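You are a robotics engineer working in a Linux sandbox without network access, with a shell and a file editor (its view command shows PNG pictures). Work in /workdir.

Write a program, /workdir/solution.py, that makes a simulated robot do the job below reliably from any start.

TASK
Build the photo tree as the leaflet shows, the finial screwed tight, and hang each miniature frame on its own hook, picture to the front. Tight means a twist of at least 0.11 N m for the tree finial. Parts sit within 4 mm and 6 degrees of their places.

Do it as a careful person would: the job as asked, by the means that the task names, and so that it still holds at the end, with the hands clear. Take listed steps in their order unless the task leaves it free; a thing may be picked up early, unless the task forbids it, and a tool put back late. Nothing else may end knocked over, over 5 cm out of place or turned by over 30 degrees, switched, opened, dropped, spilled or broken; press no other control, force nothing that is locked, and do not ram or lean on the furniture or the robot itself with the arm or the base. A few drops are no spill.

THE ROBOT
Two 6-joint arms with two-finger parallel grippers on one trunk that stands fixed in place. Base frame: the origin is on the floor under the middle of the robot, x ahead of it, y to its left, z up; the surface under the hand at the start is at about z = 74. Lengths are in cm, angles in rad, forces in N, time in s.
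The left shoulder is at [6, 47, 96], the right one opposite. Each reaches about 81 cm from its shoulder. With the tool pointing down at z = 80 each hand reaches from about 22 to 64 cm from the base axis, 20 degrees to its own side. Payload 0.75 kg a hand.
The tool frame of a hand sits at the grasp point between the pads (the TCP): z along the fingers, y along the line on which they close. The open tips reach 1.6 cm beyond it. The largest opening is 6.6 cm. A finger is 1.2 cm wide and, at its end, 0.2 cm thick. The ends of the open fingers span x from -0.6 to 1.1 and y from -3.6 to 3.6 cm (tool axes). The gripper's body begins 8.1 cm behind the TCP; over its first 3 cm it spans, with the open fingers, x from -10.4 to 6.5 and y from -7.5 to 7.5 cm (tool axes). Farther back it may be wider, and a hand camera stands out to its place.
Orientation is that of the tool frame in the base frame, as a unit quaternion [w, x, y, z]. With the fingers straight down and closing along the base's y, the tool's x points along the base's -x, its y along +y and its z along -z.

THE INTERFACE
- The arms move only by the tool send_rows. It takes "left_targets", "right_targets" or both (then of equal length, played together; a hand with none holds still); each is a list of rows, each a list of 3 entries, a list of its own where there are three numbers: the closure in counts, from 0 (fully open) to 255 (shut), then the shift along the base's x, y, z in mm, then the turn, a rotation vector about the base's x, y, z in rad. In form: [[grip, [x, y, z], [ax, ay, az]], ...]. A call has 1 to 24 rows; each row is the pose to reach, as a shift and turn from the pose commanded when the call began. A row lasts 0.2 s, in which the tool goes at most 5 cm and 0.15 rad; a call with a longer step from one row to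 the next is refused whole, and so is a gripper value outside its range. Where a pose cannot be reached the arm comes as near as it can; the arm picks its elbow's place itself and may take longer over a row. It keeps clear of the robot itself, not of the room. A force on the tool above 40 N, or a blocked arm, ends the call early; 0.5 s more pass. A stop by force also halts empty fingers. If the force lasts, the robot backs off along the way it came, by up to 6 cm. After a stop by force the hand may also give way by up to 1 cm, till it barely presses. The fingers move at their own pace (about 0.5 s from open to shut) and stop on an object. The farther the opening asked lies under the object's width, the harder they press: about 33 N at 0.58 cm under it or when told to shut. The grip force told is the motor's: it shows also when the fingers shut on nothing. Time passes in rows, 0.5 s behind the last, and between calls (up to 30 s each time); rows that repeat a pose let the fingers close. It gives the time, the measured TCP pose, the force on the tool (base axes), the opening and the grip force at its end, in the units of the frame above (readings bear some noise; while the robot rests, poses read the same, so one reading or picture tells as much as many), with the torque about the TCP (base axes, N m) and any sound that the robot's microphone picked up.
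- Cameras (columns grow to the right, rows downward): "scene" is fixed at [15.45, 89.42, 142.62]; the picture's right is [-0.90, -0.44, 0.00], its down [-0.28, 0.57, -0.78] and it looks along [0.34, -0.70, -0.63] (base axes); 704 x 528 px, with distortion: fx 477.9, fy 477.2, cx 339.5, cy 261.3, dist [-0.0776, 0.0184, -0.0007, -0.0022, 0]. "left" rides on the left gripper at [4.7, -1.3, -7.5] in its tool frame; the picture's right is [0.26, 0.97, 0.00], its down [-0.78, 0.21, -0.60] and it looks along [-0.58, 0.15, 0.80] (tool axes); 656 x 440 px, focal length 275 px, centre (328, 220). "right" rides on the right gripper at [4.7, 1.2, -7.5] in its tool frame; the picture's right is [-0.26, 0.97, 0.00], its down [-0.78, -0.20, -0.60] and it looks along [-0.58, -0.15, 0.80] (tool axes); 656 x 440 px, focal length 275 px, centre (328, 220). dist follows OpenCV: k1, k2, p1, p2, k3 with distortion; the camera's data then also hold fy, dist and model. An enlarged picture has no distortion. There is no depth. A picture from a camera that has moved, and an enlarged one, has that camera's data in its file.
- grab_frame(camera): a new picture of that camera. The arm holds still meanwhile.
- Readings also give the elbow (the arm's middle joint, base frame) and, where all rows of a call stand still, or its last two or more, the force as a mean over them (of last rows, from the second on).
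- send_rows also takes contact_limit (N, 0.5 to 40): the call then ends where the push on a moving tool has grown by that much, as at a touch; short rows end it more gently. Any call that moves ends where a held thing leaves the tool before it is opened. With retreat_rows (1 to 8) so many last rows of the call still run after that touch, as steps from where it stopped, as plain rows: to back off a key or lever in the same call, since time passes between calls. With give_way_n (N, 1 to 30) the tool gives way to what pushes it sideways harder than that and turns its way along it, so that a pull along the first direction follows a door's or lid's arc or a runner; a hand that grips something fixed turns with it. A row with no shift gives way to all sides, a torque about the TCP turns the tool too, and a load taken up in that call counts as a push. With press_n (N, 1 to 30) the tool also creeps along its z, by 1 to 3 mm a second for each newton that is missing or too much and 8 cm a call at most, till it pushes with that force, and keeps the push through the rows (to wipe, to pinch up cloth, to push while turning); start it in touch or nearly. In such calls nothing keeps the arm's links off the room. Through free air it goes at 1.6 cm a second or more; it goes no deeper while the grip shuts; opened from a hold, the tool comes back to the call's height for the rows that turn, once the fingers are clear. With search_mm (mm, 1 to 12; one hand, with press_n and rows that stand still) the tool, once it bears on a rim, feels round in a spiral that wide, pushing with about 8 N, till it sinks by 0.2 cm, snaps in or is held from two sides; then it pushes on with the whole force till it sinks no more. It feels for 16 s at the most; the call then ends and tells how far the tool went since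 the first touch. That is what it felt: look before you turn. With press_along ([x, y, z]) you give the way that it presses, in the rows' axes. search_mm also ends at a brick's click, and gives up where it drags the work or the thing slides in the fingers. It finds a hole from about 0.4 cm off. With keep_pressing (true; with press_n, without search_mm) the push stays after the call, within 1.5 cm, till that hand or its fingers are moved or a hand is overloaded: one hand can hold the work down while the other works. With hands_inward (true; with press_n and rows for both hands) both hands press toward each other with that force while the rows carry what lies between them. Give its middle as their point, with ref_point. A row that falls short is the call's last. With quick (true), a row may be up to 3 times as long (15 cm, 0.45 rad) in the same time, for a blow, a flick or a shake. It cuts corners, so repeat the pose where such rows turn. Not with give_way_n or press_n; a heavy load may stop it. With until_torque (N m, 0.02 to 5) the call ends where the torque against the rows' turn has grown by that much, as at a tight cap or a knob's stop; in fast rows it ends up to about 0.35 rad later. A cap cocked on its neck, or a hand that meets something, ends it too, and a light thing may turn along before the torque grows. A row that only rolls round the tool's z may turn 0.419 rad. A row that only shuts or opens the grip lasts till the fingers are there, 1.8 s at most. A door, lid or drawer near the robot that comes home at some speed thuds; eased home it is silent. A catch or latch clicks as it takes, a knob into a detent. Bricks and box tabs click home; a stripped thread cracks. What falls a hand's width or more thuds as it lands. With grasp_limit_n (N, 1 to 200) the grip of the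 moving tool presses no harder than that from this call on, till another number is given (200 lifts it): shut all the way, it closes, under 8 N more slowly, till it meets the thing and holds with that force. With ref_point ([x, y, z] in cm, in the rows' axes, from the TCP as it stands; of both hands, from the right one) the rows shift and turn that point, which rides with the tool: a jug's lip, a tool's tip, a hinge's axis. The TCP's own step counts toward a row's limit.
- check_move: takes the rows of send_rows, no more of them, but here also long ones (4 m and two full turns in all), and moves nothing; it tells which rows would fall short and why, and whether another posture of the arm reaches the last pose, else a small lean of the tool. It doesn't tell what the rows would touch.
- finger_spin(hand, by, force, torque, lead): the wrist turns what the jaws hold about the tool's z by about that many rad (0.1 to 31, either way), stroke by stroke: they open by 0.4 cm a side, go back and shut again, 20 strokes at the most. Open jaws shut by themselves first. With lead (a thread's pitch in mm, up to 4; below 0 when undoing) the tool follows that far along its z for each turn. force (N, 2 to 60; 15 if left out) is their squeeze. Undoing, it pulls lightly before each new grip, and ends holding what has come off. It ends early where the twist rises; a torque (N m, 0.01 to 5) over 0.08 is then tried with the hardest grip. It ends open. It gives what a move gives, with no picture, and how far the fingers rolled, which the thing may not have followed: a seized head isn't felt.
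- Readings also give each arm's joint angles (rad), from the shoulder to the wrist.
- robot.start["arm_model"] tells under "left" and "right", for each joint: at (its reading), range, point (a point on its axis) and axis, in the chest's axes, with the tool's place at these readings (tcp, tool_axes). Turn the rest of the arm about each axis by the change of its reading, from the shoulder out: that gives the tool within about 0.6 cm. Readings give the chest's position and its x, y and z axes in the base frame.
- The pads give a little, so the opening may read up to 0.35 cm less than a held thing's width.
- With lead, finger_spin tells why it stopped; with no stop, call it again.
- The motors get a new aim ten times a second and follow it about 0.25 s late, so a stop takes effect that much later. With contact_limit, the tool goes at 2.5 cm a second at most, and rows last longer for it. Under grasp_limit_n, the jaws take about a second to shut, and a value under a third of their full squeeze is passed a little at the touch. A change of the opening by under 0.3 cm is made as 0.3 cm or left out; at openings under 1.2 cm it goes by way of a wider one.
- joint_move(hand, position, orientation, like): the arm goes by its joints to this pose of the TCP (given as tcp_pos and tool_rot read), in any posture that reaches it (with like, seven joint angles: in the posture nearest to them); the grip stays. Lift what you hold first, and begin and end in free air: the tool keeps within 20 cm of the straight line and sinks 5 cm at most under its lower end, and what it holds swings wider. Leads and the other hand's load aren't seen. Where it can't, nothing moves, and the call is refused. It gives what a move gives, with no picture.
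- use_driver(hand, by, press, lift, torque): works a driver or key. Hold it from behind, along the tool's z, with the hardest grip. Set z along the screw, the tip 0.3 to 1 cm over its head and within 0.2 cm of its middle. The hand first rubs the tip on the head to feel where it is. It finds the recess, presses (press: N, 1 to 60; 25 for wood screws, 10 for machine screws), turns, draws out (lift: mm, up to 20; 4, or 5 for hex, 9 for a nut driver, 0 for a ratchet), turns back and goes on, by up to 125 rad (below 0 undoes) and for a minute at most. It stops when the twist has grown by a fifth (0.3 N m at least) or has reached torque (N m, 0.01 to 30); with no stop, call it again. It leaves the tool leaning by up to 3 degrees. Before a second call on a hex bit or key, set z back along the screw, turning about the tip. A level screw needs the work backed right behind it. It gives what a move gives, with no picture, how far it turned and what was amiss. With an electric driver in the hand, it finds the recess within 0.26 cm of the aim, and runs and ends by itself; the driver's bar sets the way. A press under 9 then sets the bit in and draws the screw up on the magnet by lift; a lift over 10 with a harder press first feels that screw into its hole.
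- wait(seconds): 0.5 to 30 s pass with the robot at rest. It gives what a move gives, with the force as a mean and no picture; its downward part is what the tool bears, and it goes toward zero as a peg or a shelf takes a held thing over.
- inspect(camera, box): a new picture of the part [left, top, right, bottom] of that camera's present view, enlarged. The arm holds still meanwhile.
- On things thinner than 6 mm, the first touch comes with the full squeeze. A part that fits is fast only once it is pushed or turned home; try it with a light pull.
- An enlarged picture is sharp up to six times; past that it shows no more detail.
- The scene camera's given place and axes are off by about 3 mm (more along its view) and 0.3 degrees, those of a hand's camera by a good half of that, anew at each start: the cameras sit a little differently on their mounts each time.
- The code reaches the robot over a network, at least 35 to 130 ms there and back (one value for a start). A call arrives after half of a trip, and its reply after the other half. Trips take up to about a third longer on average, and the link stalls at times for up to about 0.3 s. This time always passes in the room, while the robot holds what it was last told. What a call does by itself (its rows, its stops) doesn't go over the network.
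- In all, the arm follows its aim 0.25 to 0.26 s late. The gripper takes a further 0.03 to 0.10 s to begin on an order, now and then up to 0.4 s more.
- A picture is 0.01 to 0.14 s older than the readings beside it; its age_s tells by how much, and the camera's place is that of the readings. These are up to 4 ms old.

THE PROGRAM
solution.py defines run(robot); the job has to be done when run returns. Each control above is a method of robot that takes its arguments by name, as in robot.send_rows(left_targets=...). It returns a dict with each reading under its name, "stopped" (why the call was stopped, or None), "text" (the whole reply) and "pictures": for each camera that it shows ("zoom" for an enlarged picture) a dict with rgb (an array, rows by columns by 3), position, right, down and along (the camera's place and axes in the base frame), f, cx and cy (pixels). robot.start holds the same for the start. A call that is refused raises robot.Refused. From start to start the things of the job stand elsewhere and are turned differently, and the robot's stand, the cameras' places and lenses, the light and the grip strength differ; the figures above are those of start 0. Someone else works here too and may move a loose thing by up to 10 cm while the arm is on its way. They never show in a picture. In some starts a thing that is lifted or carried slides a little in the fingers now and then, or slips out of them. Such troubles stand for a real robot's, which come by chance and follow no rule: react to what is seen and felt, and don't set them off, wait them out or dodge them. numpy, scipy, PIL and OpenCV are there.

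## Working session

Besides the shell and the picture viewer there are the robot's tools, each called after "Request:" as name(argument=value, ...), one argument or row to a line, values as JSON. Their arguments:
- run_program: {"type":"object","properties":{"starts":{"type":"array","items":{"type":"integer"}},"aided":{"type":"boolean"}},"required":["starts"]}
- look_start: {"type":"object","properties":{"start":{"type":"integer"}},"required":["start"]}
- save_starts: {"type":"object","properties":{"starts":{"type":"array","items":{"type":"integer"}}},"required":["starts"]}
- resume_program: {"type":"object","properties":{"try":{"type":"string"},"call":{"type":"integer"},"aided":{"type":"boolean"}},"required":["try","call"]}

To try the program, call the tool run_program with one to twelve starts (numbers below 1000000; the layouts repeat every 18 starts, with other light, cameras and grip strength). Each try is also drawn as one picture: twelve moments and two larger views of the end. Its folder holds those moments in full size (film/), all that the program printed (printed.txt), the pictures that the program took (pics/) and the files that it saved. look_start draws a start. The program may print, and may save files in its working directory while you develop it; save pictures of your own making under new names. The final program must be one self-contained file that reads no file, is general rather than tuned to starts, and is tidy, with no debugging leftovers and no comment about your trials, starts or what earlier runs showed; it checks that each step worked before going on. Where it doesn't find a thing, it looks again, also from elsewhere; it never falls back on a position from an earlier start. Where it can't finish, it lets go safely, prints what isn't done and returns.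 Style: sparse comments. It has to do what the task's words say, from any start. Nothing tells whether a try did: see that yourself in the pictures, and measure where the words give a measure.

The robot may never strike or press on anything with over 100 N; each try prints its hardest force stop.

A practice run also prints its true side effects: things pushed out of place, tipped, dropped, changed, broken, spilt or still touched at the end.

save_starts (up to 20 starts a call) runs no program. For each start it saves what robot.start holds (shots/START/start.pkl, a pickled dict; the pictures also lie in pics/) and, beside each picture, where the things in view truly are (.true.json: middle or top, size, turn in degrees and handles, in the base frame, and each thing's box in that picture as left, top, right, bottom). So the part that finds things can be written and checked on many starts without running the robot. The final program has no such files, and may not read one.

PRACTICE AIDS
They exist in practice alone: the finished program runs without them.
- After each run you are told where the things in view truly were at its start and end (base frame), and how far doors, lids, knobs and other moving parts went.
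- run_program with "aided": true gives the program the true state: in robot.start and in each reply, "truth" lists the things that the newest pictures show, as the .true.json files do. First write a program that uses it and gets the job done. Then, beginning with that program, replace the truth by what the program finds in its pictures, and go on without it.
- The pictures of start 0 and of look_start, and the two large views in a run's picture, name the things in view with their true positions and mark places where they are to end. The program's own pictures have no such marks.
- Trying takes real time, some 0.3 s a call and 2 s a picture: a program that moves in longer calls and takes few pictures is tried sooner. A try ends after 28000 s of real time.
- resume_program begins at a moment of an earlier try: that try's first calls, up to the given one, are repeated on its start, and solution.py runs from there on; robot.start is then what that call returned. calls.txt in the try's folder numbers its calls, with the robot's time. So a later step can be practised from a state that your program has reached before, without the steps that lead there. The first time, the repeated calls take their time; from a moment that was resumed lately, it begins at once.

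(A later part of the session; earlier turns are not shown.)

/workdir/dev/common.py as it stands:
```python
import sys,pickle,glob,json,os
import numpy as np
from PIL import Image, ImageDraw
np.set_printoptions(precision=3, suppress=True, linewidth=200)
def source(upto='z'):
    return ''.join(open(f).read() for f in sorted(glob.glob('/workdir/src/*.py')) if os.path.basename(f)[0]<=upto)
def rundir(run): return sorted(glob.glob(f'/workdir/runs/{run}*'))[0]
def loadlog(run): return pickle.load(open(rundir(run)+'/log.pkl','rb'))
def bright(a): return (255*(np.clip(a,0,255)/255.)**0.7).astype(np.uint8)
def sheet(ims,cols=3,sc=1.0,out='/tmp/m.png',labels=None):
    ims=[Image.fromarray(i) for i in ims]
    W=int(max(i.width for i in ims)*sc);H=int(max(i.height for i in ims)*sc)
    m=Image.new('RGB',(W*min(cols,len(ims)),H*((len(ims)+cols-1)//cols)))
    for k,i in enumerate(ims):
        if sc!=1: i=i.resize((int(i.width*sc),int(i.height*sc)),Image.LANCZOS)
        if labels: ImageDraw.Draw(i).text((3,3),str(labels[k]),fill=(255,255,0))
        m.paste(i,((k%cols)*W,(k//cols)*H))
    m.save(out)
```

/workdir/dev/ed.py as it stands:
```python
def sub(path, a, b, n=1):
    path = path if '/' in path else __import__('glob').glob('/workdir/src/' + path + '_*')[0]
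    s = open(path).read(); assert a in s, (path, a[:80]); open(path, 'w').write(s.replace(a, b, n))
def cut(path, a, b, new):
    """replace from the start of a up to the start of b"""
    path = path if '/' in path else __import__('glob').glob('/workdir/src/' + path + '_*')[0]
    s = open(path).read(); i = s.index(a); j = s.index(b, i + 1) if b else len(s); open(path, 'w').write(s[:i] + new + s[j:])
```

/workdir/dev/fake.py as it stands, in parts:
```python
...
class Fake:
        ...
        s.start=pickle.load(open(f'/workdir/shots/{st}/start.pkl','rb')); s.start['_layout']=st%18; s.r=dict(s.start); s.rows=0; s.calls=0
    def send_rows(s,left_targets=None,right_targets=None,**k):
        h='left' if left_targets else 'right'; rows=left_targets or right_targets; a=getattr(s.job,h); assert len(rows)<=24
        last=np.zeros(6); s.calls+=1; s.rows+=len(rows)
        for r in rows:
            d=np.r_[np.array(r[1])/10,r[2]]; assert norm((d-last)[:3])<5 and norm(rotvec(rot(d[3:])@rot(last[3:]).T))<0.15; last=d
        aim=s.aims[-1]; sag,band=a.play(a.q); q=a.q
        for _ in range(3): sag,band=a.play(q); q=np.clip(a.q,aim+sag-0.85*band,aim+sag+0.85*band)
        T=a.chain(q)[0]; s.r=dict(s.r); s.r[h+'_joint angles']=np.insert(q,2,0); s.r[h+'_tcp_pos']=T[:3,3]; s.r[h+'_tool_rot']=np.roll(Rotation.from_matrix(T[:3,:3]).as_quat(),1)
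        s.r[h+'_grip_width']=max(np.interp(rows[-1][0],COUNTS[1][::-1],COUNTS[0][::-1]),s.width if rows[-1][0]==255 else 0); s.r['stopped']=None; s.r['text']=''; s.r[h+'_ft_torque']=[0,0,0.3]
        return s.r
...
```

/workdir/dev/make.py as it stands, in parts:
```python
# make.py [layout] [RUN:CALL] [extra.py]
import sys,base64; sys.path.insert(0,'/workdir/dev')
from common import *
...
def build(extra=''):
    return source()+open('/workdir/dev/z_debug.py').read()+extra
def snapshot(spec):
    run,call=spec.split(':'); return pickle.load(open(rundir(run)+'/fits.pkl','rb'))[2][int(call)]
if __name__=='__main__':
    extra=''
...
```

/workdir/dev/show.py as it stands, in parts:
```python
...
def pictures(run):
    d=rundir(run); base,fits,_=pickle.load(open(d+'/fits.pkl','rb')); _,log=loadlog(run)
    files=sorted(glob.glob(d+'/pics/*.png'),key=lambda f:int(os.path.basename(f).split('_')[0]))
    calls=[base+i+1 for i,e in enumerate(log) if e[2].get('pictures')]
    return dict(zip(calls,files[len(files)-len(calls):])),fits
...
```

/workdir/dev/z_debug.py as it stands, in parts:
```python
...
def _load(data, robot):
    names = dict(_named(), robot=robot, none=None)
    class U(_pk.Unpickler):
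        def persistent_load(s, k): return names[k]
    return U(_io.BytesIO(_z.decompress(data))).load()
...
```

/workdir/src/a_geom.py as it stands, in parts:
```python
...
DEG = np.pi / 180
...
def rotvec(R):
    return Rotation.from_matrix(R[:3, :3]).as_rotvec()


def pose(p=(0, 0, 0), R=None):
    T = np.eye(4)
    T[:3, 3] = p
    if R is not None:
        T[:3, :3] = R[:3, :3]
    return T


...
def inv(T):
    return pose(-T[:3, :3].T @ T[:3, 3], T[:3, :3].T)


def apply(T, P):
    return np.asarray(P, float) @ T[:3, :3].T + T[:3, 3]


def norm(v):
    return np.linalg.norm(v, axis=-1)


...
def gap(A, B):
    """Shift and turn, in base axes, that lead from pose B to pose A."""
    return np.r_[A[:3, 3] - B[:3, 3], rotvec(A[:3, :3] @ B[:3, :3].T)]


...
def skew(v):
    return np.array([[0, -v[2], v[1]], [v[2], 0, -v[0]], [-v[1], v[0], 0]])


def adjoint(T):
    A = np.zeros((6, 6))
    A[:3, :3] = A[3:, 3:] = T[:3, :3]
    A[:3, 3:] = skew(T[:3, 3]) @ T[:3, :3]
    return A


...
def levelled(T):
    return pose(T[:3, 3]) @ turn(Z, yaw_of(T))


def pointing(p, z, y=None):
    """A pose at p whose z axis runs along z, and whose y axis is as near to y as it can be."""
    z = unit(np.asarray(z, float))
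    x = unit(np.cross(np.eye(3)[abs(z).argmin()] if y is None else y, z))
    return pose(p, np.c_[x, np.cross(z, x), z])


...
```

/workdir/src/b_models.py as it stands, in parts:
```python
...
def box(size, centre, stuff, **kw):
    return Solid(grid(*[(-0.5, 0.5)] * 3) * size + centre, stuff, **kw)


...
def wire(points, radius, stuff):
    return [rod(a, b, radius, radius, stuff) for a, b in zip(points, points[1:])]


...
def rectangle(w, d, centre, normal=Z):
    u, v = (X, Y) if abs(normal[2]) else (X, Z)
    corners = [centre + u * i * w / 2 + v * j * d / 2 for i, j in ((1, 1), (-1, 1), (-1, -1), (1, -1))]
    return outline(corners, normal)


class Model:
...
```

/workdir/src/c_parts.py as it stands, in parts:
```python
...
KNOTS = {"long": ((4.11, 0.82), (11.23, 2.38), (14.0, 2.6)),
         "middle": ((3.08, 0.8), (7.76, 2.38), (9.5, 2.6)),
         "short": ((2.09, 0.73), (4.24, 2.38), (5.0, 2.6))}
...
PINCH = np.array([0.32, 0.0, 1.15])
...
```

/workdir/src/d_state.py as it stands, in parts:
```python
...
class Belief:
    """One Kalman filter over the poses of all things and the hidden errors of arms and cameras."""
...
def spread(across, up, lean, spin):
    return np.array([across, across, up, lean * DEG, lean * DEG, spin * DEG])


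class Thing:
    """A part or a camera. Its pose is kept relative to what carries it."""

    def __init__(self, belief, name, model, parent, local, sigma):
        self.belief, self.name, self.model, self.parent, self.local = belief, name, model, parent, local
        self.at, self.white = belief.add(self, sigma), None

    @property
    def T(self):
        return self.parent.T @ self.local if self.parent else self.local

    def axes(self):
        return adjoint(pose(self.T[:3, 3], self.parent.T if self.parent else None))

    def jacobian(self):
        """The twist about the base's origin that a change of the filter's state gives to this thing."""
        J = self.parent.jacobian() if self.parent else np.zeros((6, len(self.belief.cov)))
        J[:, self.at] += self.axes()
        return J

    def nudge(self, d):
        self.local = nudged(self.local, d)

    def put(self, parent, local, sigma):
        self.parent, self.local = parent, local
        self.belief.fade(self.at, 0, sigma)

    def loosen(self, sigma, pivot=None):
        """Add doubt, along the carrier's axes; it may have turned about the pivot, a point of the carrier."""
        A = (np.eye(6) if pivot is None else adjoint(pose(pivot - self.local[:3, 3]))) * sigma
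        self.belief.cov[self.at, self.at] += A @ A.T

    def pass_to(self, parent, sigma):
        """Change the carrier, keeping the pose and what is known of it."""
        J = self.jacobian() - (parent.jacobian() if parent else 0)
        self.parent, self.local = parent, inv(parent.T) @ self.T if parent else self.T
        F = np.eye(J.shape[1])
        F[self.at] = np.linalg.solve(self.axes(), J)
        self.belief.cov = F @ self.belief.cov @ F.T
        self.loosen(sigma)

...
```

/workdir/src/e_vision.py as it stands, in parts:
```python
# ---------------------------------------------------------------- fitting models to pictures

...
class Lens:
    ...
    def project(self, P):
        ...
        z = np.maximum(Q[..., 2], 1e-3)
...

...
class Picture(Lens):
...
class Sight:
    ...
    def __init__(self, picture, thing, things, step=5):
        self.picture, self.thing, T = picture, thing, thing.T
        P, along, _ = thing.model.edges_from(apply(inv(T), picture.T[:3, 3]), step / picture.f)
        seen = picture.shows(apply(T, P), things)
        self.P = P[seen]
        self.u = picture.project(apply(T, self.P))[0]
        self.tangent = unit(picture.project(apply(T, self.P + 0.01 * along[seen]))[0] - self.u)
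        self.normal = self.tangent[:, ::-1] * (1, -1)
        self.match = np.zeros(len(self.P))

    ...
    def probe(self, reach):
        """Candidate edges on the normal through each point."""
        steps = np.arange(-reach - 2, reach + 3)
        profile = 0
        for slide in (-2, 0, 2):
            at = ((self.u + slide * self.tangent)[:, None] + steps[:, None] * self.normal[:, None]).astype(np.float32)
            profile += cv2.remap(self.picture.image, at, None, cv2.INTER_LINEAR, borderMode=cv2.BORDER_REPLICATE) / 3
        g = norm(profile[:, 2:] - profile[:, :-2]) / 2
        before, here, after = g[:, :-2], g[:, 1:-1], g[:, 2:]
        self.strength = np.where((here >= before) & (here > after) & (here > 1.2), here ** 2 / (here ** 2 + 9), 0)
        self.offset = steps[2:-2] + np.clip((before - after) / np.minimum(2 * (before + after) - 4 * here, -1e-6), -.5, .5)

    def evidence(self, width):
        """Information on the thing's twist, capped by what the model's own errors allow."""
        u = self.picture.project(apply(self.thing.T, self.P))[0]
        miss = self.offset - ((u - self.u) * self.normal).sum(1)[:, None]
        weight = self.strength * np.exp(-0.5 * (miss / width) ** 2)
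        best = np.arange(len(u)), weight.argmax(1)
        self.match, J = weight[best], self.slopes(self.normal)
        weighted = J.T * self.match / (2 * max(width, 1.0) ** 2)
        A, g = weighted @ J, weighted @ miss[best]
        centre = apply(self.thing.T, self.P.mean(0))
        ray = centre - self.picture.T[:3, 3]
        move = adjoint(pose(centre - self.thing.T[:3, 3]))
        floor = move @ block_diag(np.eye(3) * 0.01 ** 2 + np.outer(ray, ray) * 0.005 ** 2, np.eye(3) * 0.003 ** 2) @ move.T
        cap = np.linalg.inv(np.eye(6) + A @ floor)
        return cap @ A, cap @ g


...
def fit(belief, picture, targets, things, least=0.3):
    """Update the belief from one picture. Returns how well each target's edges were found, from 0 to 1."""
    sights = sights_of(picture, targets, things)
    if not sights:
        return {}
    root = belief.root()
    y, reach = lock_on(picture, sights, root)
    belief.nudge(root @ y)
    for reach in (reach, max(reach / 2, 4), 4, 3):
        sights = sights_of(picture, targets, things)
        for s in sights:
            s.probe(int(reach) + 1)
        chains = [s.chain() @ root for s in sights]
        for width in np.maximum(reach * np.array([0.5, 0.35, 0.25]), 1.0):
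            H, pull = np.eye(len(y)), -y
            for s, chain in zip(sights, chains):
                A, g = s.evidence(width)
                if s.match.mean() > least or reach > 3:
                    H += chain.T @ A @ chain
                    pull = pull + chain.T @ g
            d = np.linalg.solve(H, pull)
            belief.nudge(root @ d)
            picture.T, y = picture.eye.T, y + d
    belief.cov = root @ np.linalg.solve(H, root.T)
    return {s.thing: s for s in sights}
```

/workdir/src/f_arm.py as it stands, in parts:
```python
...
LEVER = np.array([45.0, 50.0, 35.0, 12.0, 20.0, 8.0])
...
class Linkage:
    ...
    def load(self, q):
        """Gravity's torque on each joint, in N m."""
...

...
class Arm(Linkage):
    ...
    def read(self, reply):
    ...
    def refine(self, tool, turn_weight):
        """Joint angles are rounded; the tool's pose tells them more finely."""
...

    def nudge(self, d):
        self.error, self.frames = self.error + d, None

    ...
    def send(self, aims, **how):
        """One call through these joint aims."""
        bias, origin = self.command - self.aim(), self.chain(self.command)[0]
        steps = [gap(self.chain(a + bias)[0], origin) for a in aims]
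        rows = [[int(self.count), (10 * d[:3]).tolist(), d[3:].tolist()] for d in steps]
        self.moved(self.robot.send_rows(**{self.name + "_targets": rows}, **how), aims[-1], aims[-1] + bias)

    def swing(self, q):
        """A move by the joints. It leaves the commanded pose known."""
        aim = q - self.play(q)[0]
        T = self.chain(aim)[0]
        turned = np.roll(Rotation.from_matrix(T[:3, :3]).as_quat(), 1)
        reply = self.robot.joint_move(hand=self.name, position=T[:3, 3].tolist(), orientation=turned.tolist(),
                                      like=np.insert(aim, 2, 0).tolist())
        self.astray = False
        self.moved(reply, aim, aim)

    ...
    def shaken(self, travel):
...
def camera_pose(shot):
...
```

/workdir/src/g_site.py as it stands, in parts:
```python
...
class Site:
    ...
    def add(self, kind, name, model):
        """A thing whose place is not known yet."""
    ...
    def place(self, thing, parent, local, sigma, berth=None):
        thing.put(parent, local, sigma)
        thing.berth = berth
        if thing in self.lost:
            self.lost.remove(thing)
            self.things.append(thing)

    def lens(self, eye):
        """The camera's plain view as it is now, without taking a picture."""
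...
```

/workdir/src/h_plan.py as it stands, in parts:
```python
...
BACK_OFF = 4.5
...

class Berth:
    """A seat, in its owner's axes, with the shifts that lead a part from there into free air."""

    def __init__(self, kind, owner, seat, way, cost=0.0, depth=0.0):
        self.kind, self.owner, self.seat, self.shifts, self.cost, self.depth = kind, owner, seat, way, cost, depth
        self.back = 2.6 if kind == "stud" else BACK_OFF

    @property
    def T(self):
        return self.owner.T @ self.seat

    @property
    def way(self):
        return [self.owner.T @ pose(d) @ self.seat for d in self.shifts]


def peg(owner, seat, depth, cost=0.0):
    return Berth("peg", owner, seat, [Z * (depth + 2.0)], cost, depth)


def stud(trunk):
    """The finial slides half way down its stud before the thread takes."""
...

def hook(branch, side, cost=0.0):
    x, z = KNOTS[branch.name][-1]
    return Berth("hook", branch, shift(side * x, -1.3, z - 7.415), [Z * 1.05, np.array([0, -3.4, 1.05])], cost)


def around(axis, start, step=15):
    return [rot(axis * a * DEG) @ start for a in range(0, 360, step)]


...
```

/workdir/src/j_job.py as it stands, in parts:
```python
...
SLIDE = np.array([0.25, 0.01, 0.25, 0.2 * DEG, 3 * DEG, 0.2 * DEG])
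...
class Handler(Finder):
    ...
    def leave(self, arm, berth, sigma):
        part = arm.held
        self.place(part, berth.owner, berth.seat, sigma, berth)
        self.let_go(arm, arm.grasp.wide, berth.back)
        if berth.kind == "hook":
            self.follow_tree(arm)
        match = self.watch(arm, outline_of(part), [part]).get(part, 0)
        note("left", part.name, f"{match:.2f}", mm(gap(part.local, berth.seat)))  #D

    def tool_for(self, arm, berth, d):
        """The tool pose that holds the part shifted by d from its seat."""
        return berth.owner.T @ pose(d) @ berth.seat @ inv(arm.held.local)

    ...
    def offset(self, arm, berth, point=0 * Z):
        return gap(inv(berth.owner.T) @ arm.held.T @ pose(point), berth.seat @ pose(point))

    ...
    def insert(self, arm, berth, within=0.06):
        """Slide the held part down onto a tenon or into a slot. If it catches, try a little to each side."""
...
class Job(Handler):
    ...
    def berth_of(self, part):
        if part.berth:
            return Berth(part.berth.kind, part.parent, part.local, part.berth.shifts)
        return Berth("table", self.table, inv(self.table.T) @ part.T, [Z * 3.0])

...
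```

View /tmp/m.png

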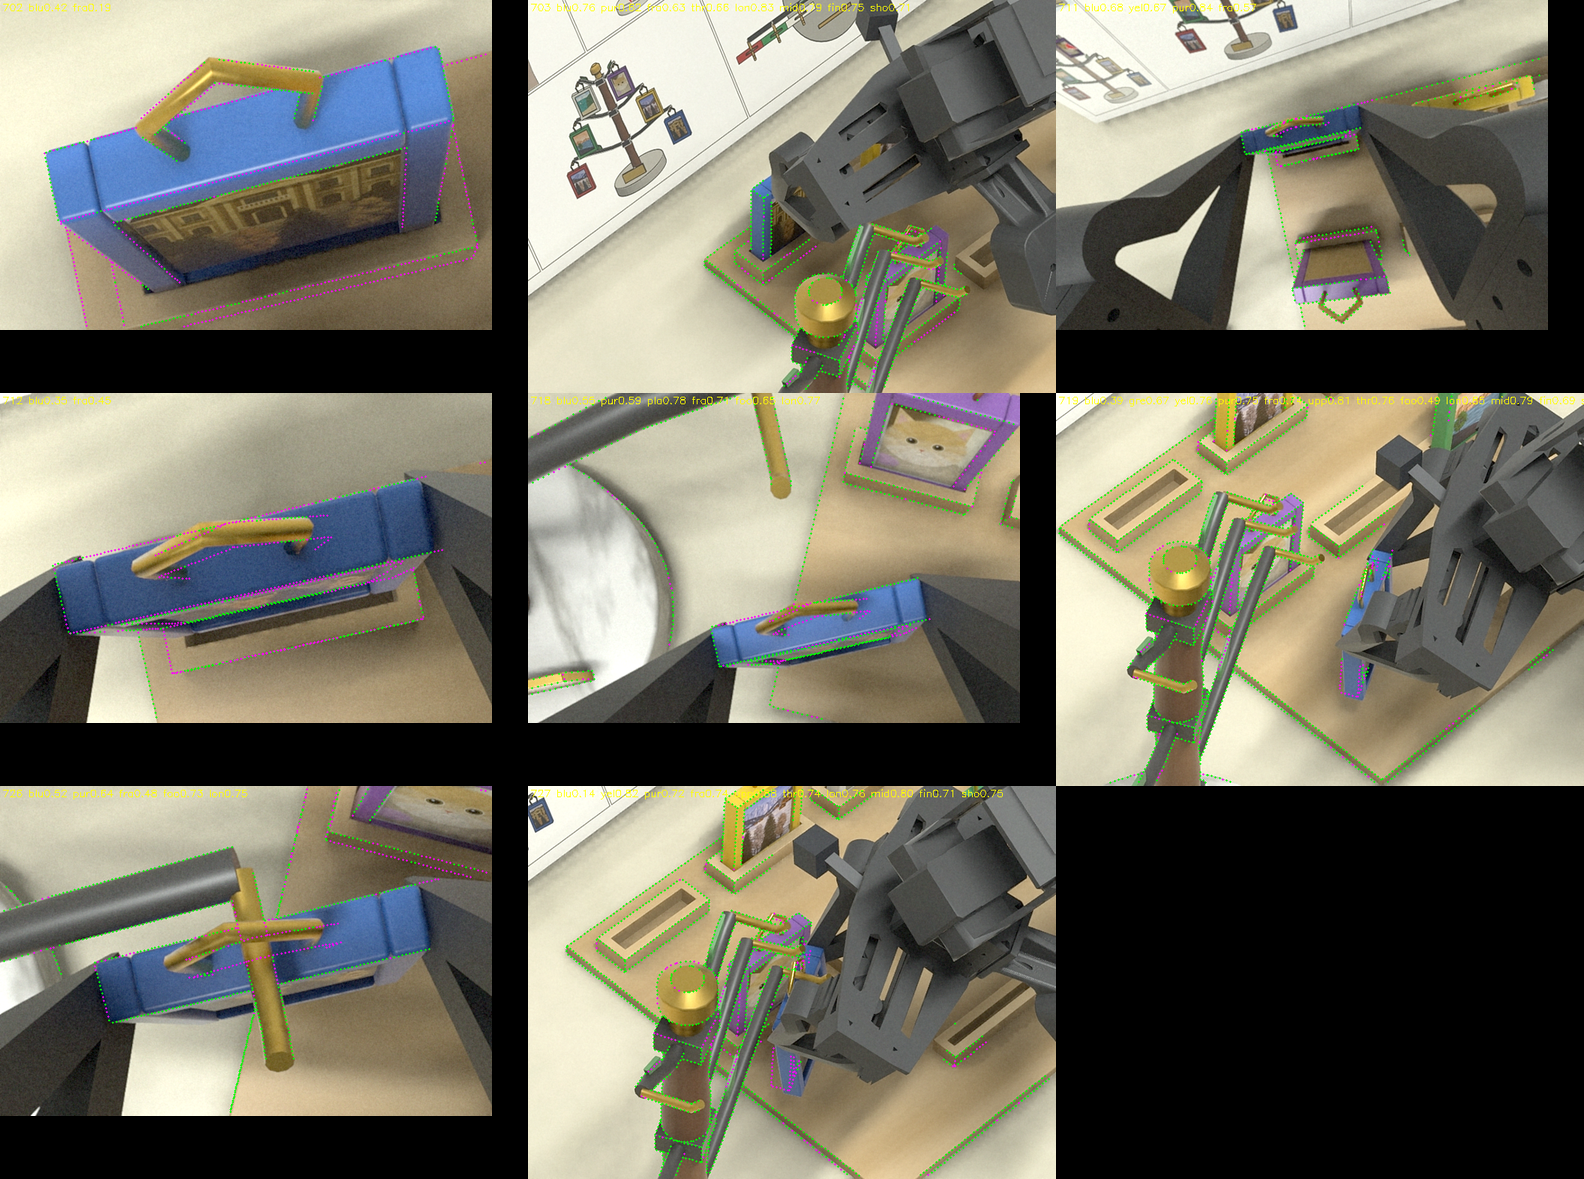

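```bash
cd /workdir && python3 - <<'E'
import json,glob
for s in (0,3,4,5,9,20):
    seen={}
    for f in glob.glob(f'shots/{s}/pics/*.true.json'):
        for t in json.load(open(f))['things']:
            if 'frame' in t['name'] or 'plate' in t['name']: seen[t['name'][:6]]=t.get('size')
    print(s,sorted(seen.items()))
E
R=1 C=3 S=0.8 python3 dev/show.py 032_start0 $(grep "confirm \(red\|blue\|green\|yellow\|white\|purple\)" runs/032_start0/notes.txt | sed 's/^\[\([0-9]*\)\].*/\1/' | awk 'NR%2==0{print $1-1, $1}' | head -7 | tr '\n' ' ')
```

```text
0 [('blue m', [5.2, 1.0, 8.0]), ('green ', [5.2, 1.0, 8.0]), ('purple', [5.2, 1.0, 8.0]), ('red mi', [5.2, 1.0, 8.0]), ('title ', [6.0, 0.4, 2.8]), ('white ', [5.2, 1.0, 8.0]), ('yellow', [5.2, 1.0, 8.0])]
3 [('blue m', [5.2, 1.0, 8.0]), ('green ', [5.2, 1.0, 8.0]), ('purple', [5.2, 1.0, 8.0]), ('red mi', [5.2, 1.0, 8.0]), ('title ', [6.0, 0.4, 2.8]), ('white ', [5.2, 1.0, 8.0]), ('yellow', [5.2, 1.0, 8.0])]
4 [('blue m', [5.2, 1.0, 8.0]), ('green ', [5.2, 1.0, 8.0]), ('purple', [5.2, 1.0, 8.0]), ('red mi', [5.2, 1.0, 8.0]), ('title ', [6.0, 0.4, 2.8]), ('white ', [5.2, 1.0, 8.0]), ('yellow', [5.2, 1.0, 8.0])]
5 [('blue m', [5.2, 1.0, 8.0]), ('green ', [5.2, 1.0, 8.0]), ('purple', [5.2, 1.0, 8.0]), ('red mi', [5.2, 1.0, 8.0]), ('title ', [6.0, 0.4, 2.8]), ('white ', [5.2, 1.0, 8.0]), ('yellow', [5.2, 1.0, 8.0])]
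9 [('blue m', [5.2, 1.0, 8.0]), ('green ', [5.2, 1.0, 8.0]), ('purple', [5.2, 1.0, 8.0]), ('red mi', [5.2, 1.0, 8.0]), ('title ', [6.0, 0.4, 2.8]), ('white ', [5.2, 1.0, 8.0]), ('yellow', [5.2, 1.0, 8.0])]
20 [('blue m', [5.2, 1.0, 8.0]), ('green ', [5.2, 1.0, 8.0]), ('purple', [5.2, 1.0, 8.0]), ('red mi', [5.2, 1.0, 8.0]), ('title ', [6.0, 0.4, 2.8]), ('white ', [5.2, 1.0, 8.0]), ('yellow', [5.2, 1.0, 8.0])]
```

View /tmp/m.png

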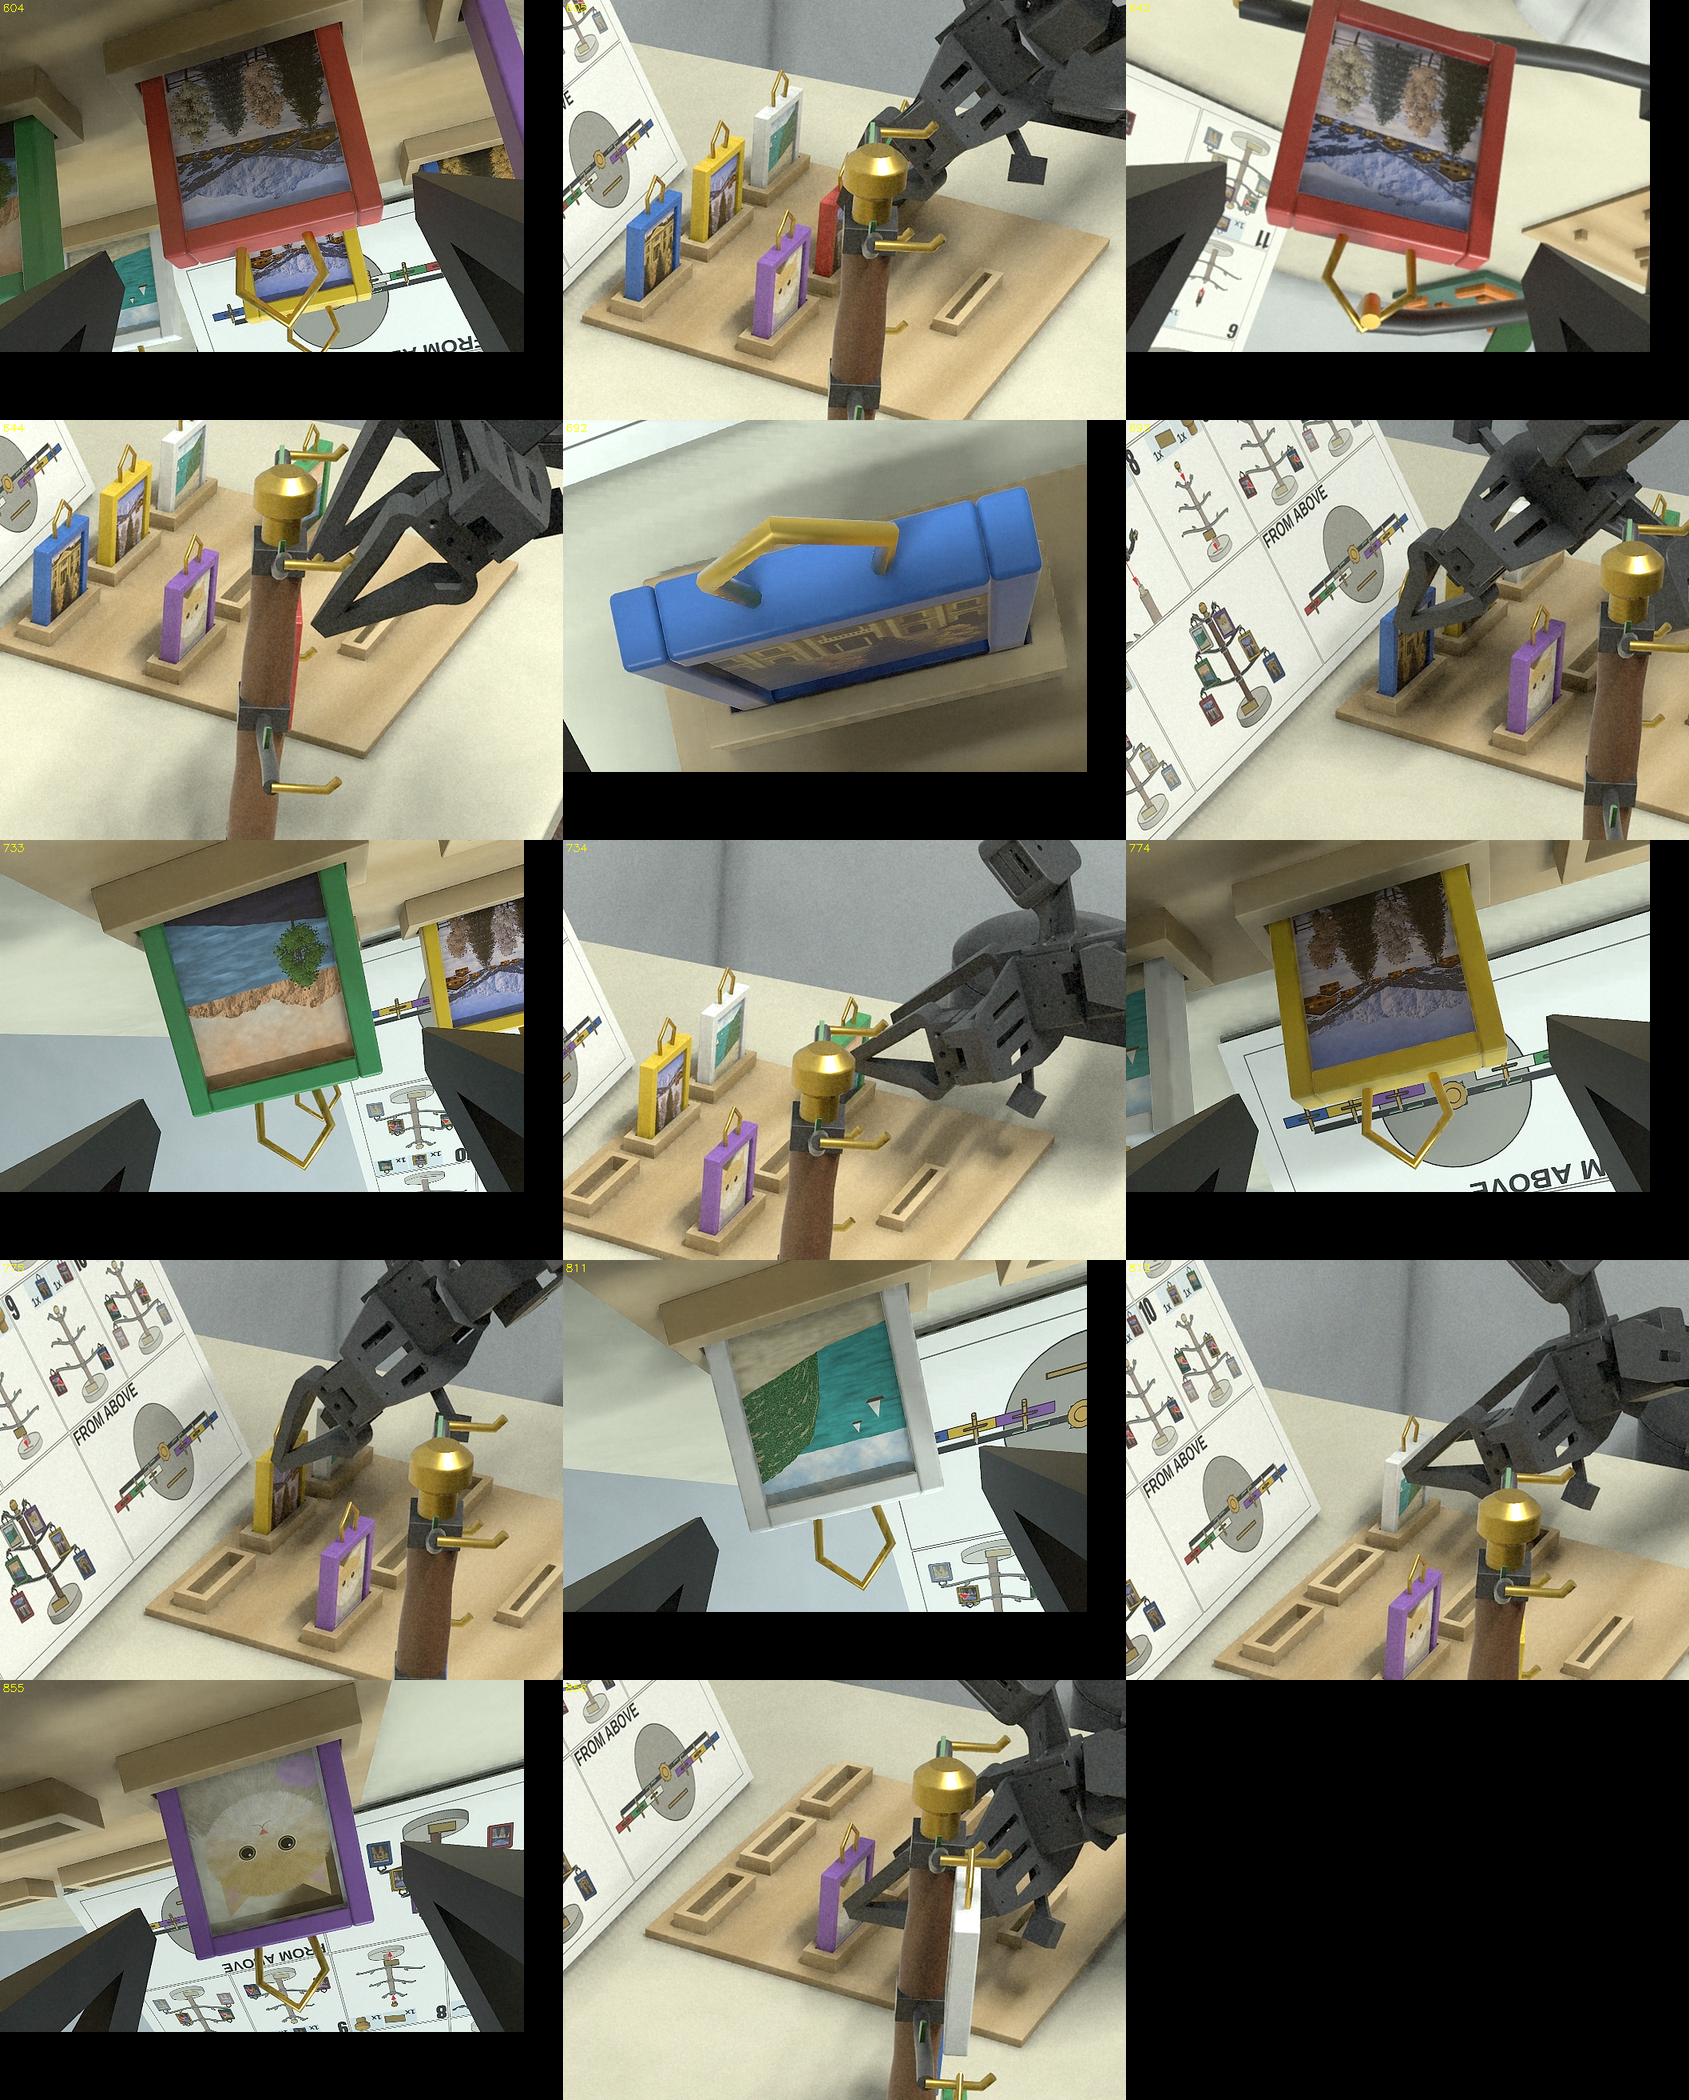

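```bash
cd /workdir && cp -r src /tmp/src_032 && python3 - <<'E'
import sys; sys.path.insert(0,'dev')
from ed import *
sub('a','''def pointing(p, z, y=None):''','''def plumb(T, pivot):
    """The pose T, levelled about a point of its own if one is given."""
    return T if pivot is None else levelled(T @ pose(pivot)) @ pose(-pivot)


def pointing(p, z, y=None):''')
cut('d','class Thing:','    def nudge(self, d):\n        self.local','''class Thing:
    """A part or a camera. Its pose is kept relative to what carries it; from a pivot of the carrier it hangs plumb."""

    def __init__(self, belief, name, model, parent, local, sigma):
        self.belief, self.name, self.model, self.parent, self.local = belief, name, model, parent, local
        self.at, self.pivot, self.white = belief.add(self, sigma), None, None

    @property
    def base(self):
        return plumb(self.parent.T, self.pivot) if self.parent else np.eye(4)

    @property
    def T(self):
        return self.base @ self.local

    def axes(self):
        return adjoint(pose(self.T[:3, 3], self.base))

    def jacobian(self):
        """The twist about the base's origin that a change of the filter's state gives to this thing."""
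        J = self.parent.jacobian() if self.parent else np.zeros((6, len(self.belief.cov)))
        if self.pivot is not None:
            J[:3] -= skew(apply(self.parent.T, self.pivot))[:, :2] @ J[3:5]
            J[3:5] = 0
        J[:, self.at] += self.axes()
        return J

''')
sub('d','''    def put(self, parent, local, sigma):
        self.parent, self.local = parent, local
''','''    def put(self, parent, local, sigma, pivot=None):
        self.parent, self.local, self.pivot = parent, local, pivot
''')
sub('d','''        J = self.jacobian() - (parent.jacobian() if parent else 0)
        self.parent, self.local = parent, inv(parent.T) @ self.T if parent else self.T
''','''        J = self.jacobian() - parent.jacobian()
        self.parent, self.local, self.pivot = parent, inv(parent.T) @ self.T, None
''')
sub('g','thing.put(parent, local, sigma)\n','thing.put(parent, local, sigma, berth and berth.pivot)\n')
cut('h','class Berth:','def peg(','''class Berth:
    """A seat, in its owner's axes, with the shifts that lead a part from there into free air."""

    def __init__(self, kind, owner, seat, way, cost=0.0, depth=0.0, pivot=None):
        self.kind, self.owner, self.seat, self.shifts, self.cost, self.depth = kind, owner, seat, way, cost, depth
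        self.pivot, self.back = pivot, 2.6 if kind == "stud" else BACK_OFF

    @property
    def base(self):
        return plumb(self.owner.T, self.pivot)

    @property
    def T(self):
        return self.base @ self.seat

    @property
    def way(self):
        return [self.base @ pose(d) @ self.seat for d in self.shifts]


''')
cut('h','def hook(branch','def around(','''def hook(branch, side):
    x, z = KNOTS[branch.name][-1]
    prong, way = np.array([side * x, -1.3, z]), [Z * 1.05, np.array([0, -3.4, 1.05])]
    return Berth("hook", branch, pose(prong - Z * 7.415), way, pivot=prong)


''')
sub('j','return berth.owner.T @ pose(d) @ berth.seat @ inv(arm.held.local)','return berth.base @ pose(d) @ berth.seat @ inv(arm.held.local)')
sub('j','return gap(inv(berth.owner.T) @ arm.held.T @ pose(point)','return gap(inv(berth.base) @ arm.held.T @ pose(point)')
sub('j','return Berth(part.berth.kind, part.parent, part.local, part.berth.shifts)','return Berth(part.berth.kind, part.parent, part.local, part.berth.shifts, pivot=part.pivot)')
sub('j','''        part = arm.held
        self.place(part, berth.owner, berth.seat, sigma, berth)
''','''        part = arm.held
        self.place(part, berth.owner, berth.seat, sigma, berth)
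''')
# tolerance that grows with the enlargement
sub('e_vision' and '/workdir/src/e_vision.py','''        self.u = picture.project(apply(T, self.P))[0]
''','''        self.u, depth = picture.project(apply(T, self.P))
        self.blur = max(0.022 * picture.f / np.median(depth), 1.0) if seen.any() else 1.0
''')
sub('/workdir/src/e_vision.py','''        steps = np.arange(-reach - 2, reach + 3)
''','''        reach = int(max(reach, 2.5 * self.blur)) + 1
        steps = np.arange(-reach - 2, reach + 3)
''')
sub('/workdir/src/e_vision.py','s.probe(int(reach) + 1)','s.probe(reach)')
sub('/workdir/src/e_vision.py','for width in np.maximum(reach * np.array([0.5, 0.35, 0.25]), 1.0):','for width in reach * np.array([0.5, 0.35, 0.25]):')
sub('/workdir/src/e_vision.py','''        u = self.picture.project(apply(self.thing.T, self.P))[0]
        miss =''','''        u, width = self.picture.project(apply(self.thing.T, self.P))[0], max(width, self.blur)
        miss =''')
sub('/workdir/src/e_vision.py','(2 * max(width, 1.0) ** 2)','(2 * width ** 2)')
E
cat >> dev/z_debug.py <<'E'
Thing.pivot = Berth.pivot = None
E
cat > dev/replay.py <<'E'
# replay.py RUN SNAP END : feed the logged readings and pictures to the filter, from a snapshot on
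import sys,types; sys.path.insert(0,'/workdir/dev')
from make import *
from show import pictures
exec(build())
def shot_of(log,files,base,c):
    (name,s),=log[c-base-1][2]['pictures'].items() if len(log[c-base-1][2]['pictures'])==1 else [(None,None)]
    s=dict(s); s['rgb']=np.array(Image.open(files[c]).convert('RGB')); return s
def overlay(pic,S,text):
    im=np.ascontiguousarray((255*(pic.rgb/max(np.percentile(pic.rgb,99.5),60)).clip(0,1)**0.7).astype(np.uint8))
    for t,s in S.items():
        for v,k in zip(np.round(pic.project(apply(t.T,s.P))[0]).astype(int),s.match): cv2.circle(im,(int(v[0]),int(v[1])),1,(0,255,0) if k>0.4 else (255,0,255),-1)
    cv2.putText(im,text,(3,14),0,0.45,(255,255,0),1); return im
def replay(run,a,b,hook=lambda job,c:0):
    job=_load(snapshot(f'{run}:{a}'),types.SimpleNamespace()); files,fits=pictures(run); _,log=loadlog(run)
    base=pickle.load(open(rundir(run)+'/fits.pkl','rb'))[0]; ims={}; moved=True
    for c in range(a+1,b+1):
        name,k,r=log[c-base-1]; hook(job,c)
        if name in('send_rows','joint_move'):
            arm=job.left if 'left_targets' in k or k.get('hand')=='left' else job.right
            q=arm.q; arm.read(r); arm.shaken(norm((arm.q-q)*LEVER)); moved=True
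        elif c in files:
            eye={'scene':job.scene,'left':job.left.camera,'right':job.right.camera}[k['camera']]
            for arm in job.arms:
                if arm.held and moved: arm.held.loosen(SLIDE,PINCH)
            moved=False; s=shot_of(log,files,base,c); lens=job.lens(eye)
            if eye.parent: eye.parent.refine(camera_pose(s)@inv(eye.parent.mount),4)
            pic=Picture(s,eye,lens.blockers); S=fit(job.belief,pic,job.things,job.things)
            held=[arm.held for arm in job.arms if arm.held]
            print(c,eye.name,{t.name[:4]:round(float(x.match.mean()),2) for t,x in S.items()},[np.round(np.r_[t.local[:3,3],rotvec(t.local)/DEG],2) for t in held])
            ims[c]=overlay(pic,S,str(c))
    return job,ims
if __name__=='__main__':
    job,ims=replay(sys.argv[1],int(sys.argv[2]),int(sys.argv[3])); sheet(list(ims.values())[-9:],cols=3,sc=0.75)
E
python3 dev/replay.py 032_start3 714 737 | cut -c1-250
```

```text
717 right {'blue': 0.62, 'gree': 0.68, 'purp': 0.76, 'plat': 0.83, 'fram': 0.71, 'lowe': 0.83, 'foot': 0.64, 'long': 0.86} [array([ -2.22,  -0.17,   4.81, 108.92, 110.92,  35.88])]
718 right {'blue': 0.61, 'purp': 0.6, 'plat': 0.77, 'fram': 0.7, 'foot': 0.68, 'long': 0.86} [array([ -2.21,  -0.18,   4.8 , 108.99, 110.98,  35.85])]
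719 scene {'blue': 0.4, 'gree': 0.67, 'yell': 0.76, 'purp': 0.74, 'fram': 0.74, 'uppe': 0.83, 'thre': 0.78, 'foot': 0.49, 'long': 0.84, 'midd': 0.75, 'fini': 0.66, 'shor': 0.75} [array([ -2.21,  -0.17,   4.79, 109.01, 110.92,  35.81])]
722 right {'blue': 0.63, 'purp': 0.74, 'fram': 0.64, 'foot': 0.6, 'long': 0.9} [array([ -2.43,  -0.18,   4.67, 107.19, 109.11,  38.1 ])]
723 scene {'blue': 0.51, 'yell': 0.81, 'purp': 0.74, 'fram': 0.74, 'uppe': 0.82, 'thre': 0.73, 'long': 0.83, 'midd': 0.78, 'fini': 0.7, 'shor': 0.75} [array([ -2.48,  -0.2 ,   4.75, 107.26, 109.1 ,  38.15])]
726 right {'blue': 0.6, 'purp': 0.7, 'fram': 0.48, 'foot': 0.72, 'long': 0.9} [array([ -2.49,  -0.2 ,   4.75, 107.17, 108.98,  38.32])]
727 scene {'blue': 0.55, 'yell': 0.83, 'purp': 0.72, 'fram': 0.73, 'uppe': 0.84, 'thre': 0.75, 'long': 0.76, 'midd': 0.79, 'fini': 0.68, 'shor': 0.74} [array([ -2.54,  -0.22,   4.8 , 107.09, 108.78,  38.46])]
728 right {'blue': 0.5, 'yell': 0.63, 'purp': 0.78, 'fram': 0.63, 'lowe': 0.93, 'foot': 0.71, 'long': 0.74} [array([ -2.52,  -0.21,   4.8 , 107.15, 108.82,  38.35])]
729 right {'blue': 0.61, 'purp': 0.61, 'fram': 0.48, 'foot': 0.6, 'long': 0.81} [array([ -2.53,  -0.22,   4.8 , 107.12, 108.83,  38.34])]
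730 scene {'blue': 0.51, 'yell': 0.82, 'purp': 0.72, 'fram': 0.74, 'uppe': 0.84, 'thre': 0.75, 'long': 0.76, 'midd': 0.8, 'fini': 0.7, 'shor': 0.75} [array([ -2.54,  -0.22,   4.81, 107.11, 108.75,  38.38])]
731 right {'blue': 0.5, 'yell': 0.6, 'purp': 0.76, 'fram': 0.64, 'lowe': 0.94, 'foot': 0.73, 'long': 0.75} [array([ -2.53,  -0.22,   4.8 , 107.13, 108.78,  38.35])]
732 right {'blue': 0.62, 'purp': 0.7, 'fram': 0.51, 'foot': 0.7, 'long': 0.82} [array([ -2.54,  -0.22,   4.81, 107.12, 108.8 ,  38.36])]
733 scene {'blue': 0.55, 'yell': 0.83, 'purp': 0.74, 'fram': 0.75, 'uppe': 0.84, 'thre': 0.74, 'long': 0.76, 'midd': 0.8, 'fini': 0.71, 'shor': 0.75} [array([ -2.54,  -0.22,   4.81, 107.12, 108.74,  38.37])]
736 right {'blue': 0.68, 'purp': 0.82, 'fram': 0.51, 'foot': 0.57, 'long': 0.42} [array([ -2.47,  -0.23,   4.74, 107.76, 109.1 ,  37.56])]
737 scene {'blue': 0.5, 'yell': 0.83, 'purp': 0.73, 'fram': 0.75, 'uppe': 0.41, 'thre': 0.27, 'long': 0.28, 'midd': 0.34, 'fini': 0.2, 'shor': 0.25} [array([ -2.47,  -0.24,   4.77, 107.72, 109.17,  37.62])]
```

View /tmp/m.png

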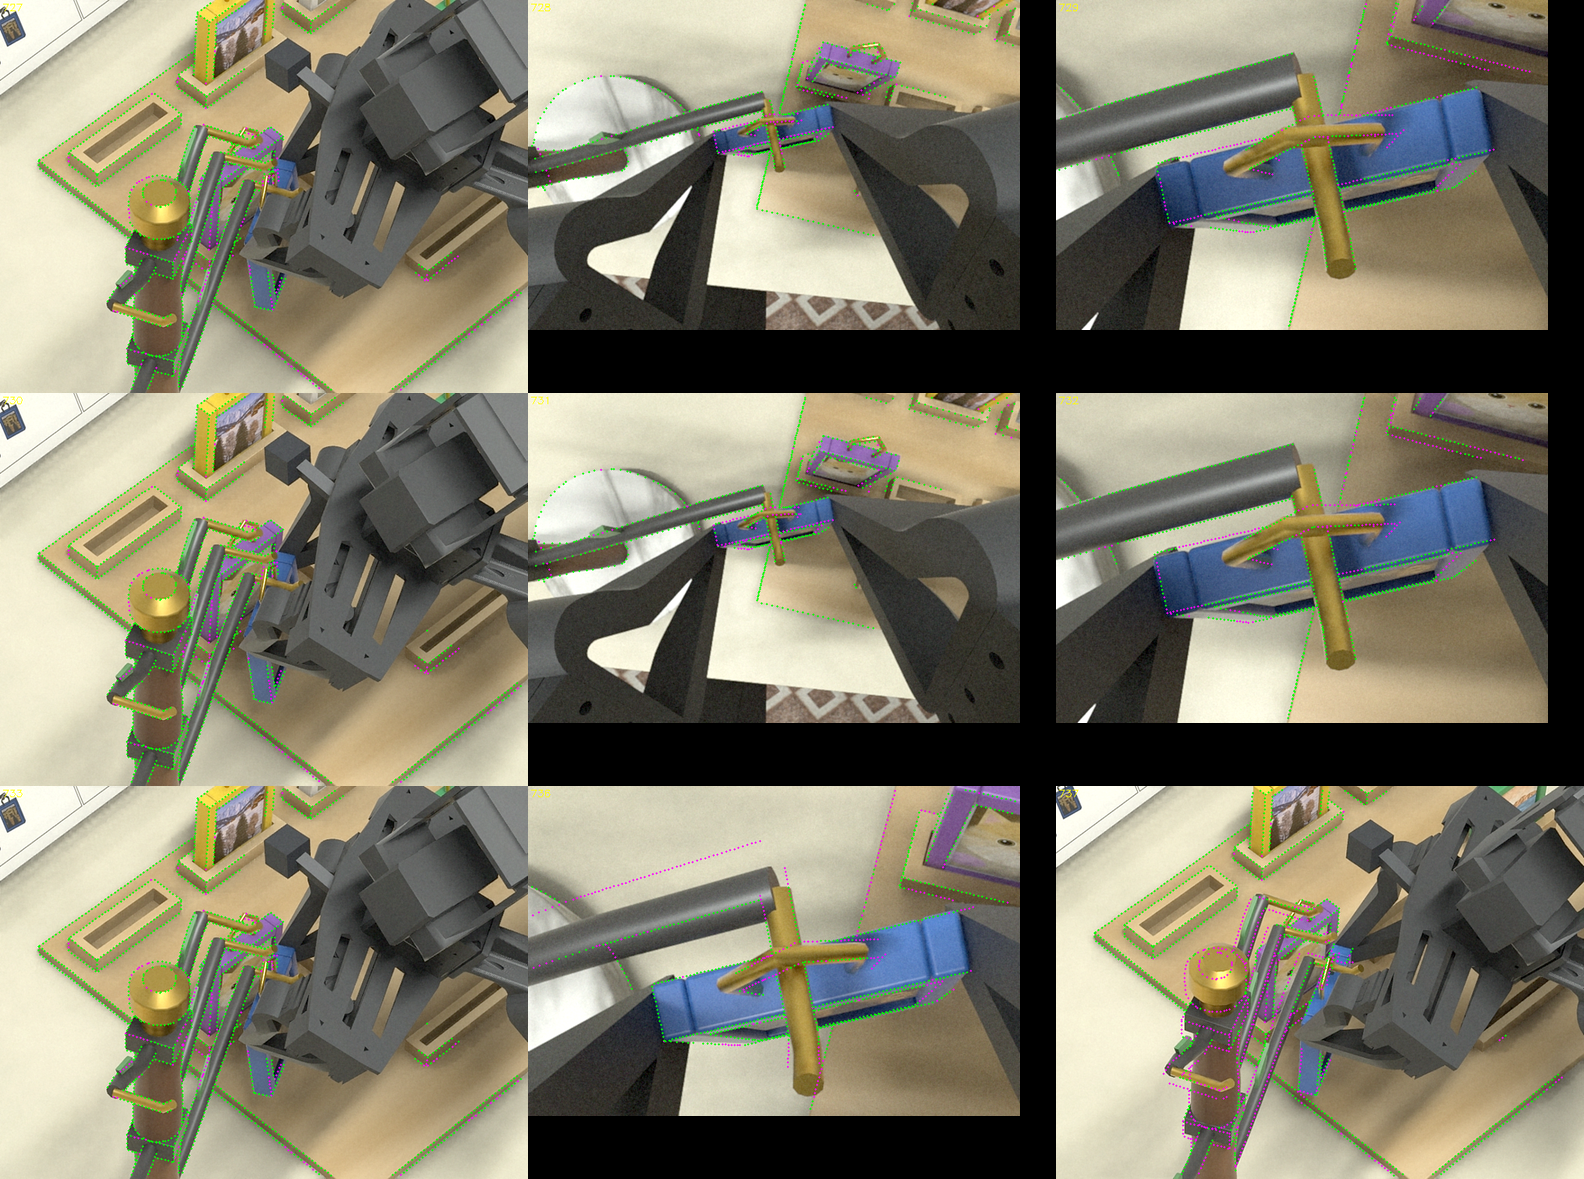

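```bash
cd /workdir && cat > dev/shape.py <<'E'
import sys,types,re,io,contextlib; sys.path.insert(0,'/workdir/dev')
sys.argv=['x']; exec(open('/workdir/dev/replay.py').read().split("if __name__")[0])
data=[]; _f=fit
def fit(belief,pic,*a,**k):
    S=_f(belief,pic,*a,**k)
    for t,s in S.items():
        if t.kind=='frame' and pic.f/norm(t.T[:3,3]-pic.T[:3,3])>28 and s.match.mean()>0.45 and len(s.P)>150 and pic.eye.name!='scene':
            data.append((pic,t.name,t.T,pic.T,[(x.model,x.T,0.0) for x in a[0] if x is not t and norm(x.T[:3,3]-t.T[:3,3])<20]))
    return S
for run in ('032_start0','032_start4'):
    for m in re.finditer(r'\[(\d+)\] SNAP (red|blue|green|yellow|white|purple)( in hand)?\n',open(rundir(run)+'/notes.txt').read()):
        with contextlib.redirect_stdout(io.StringIO()): replay(run,int(m[1]),int(m[1])+(8 if m[3] else 9))
print(len(data)); data=data[::max(len(data)//24,1)]
def model(p):
    w,d,h,ww,wh,wy,x0,x1,z1,z2,r,by=p
    bail=[(-x0,by,h),(-x1,by,z1),(0,by,z2),(x1,by,z1),(x0,by,h)]
    return Model([box((w,d,h),Z*h/2,'red')]+wire(bail,r,'brass'),rectangle(ww,wh,np.array([0,-d/2+wy,h/2]),-Y))
def score(p,show=False):
    M=model(p); out=[]; ims=[]
    for pic,name,T,C,blk in data:
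        b=Belief(); eye=Thing(b,'e',None,None,C,np.zeros(6)); t=Thing(b,name,M,None,T,spread(0.05,0.05,0.7,0.7))
        keep=pic.eye,pic.blockers; pic.eye=eye; pic.blockers=keep[1]+blk
        S=_f(b,pic,[t],[t]); out.append(S[t].match.mean()); pic.eye,pic.blockers=keep
        if show: ims.append(overlay(pic,S,f'{out[-1]:.2f}'))
    if show: sheet(ims[::2][:12],cols=4,sc=0.65)
    return np.mean(out)
p=np.array([5.2,0.94,5.8,4.05,4.65,0,0.8,1.0,6.87,7.85,0.12,0]); best=score(p); print(best,len(data))
step=np.array([.04,.04,.04,.05,.05,.05,.03,.03,.06,.04,.01,.04])
for it in range(3):
    for i in range(len(p)):
        for sg in (1,-1):
            moved=False
            while True:
                q=p.copy(); q[i]+=sg*step[i]; s=score(q)
                if s>best+0.001: best,p,moved=s,q,True
                else: break
            if moved: break
    print(round(best,3),p.round(3).tolist(),flush=True)
    if it: step=step/2
score(p,True)
E
timeout 570 python3 dev/shape.py
```

```text
53
0.7653722058700455 27
0.813 [5.2, 0.94, 5.8, 4.0, 4.65, 0.1, 0.8, 1.0, 6.87, 7.85, 0.11, 0.0]
0.829 [5.2, 0.9, 5.8, 4.0, 4.7, 0.1, 0.8, 1.0, 6.87, 7.85, 0.11, -0.04]
0.829 [5.2, 0.9, 5.8, 4.0, 4.7, 0.1, 0.8, 1.0, 6.87, 7.85, 0.11, -0.04]
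```

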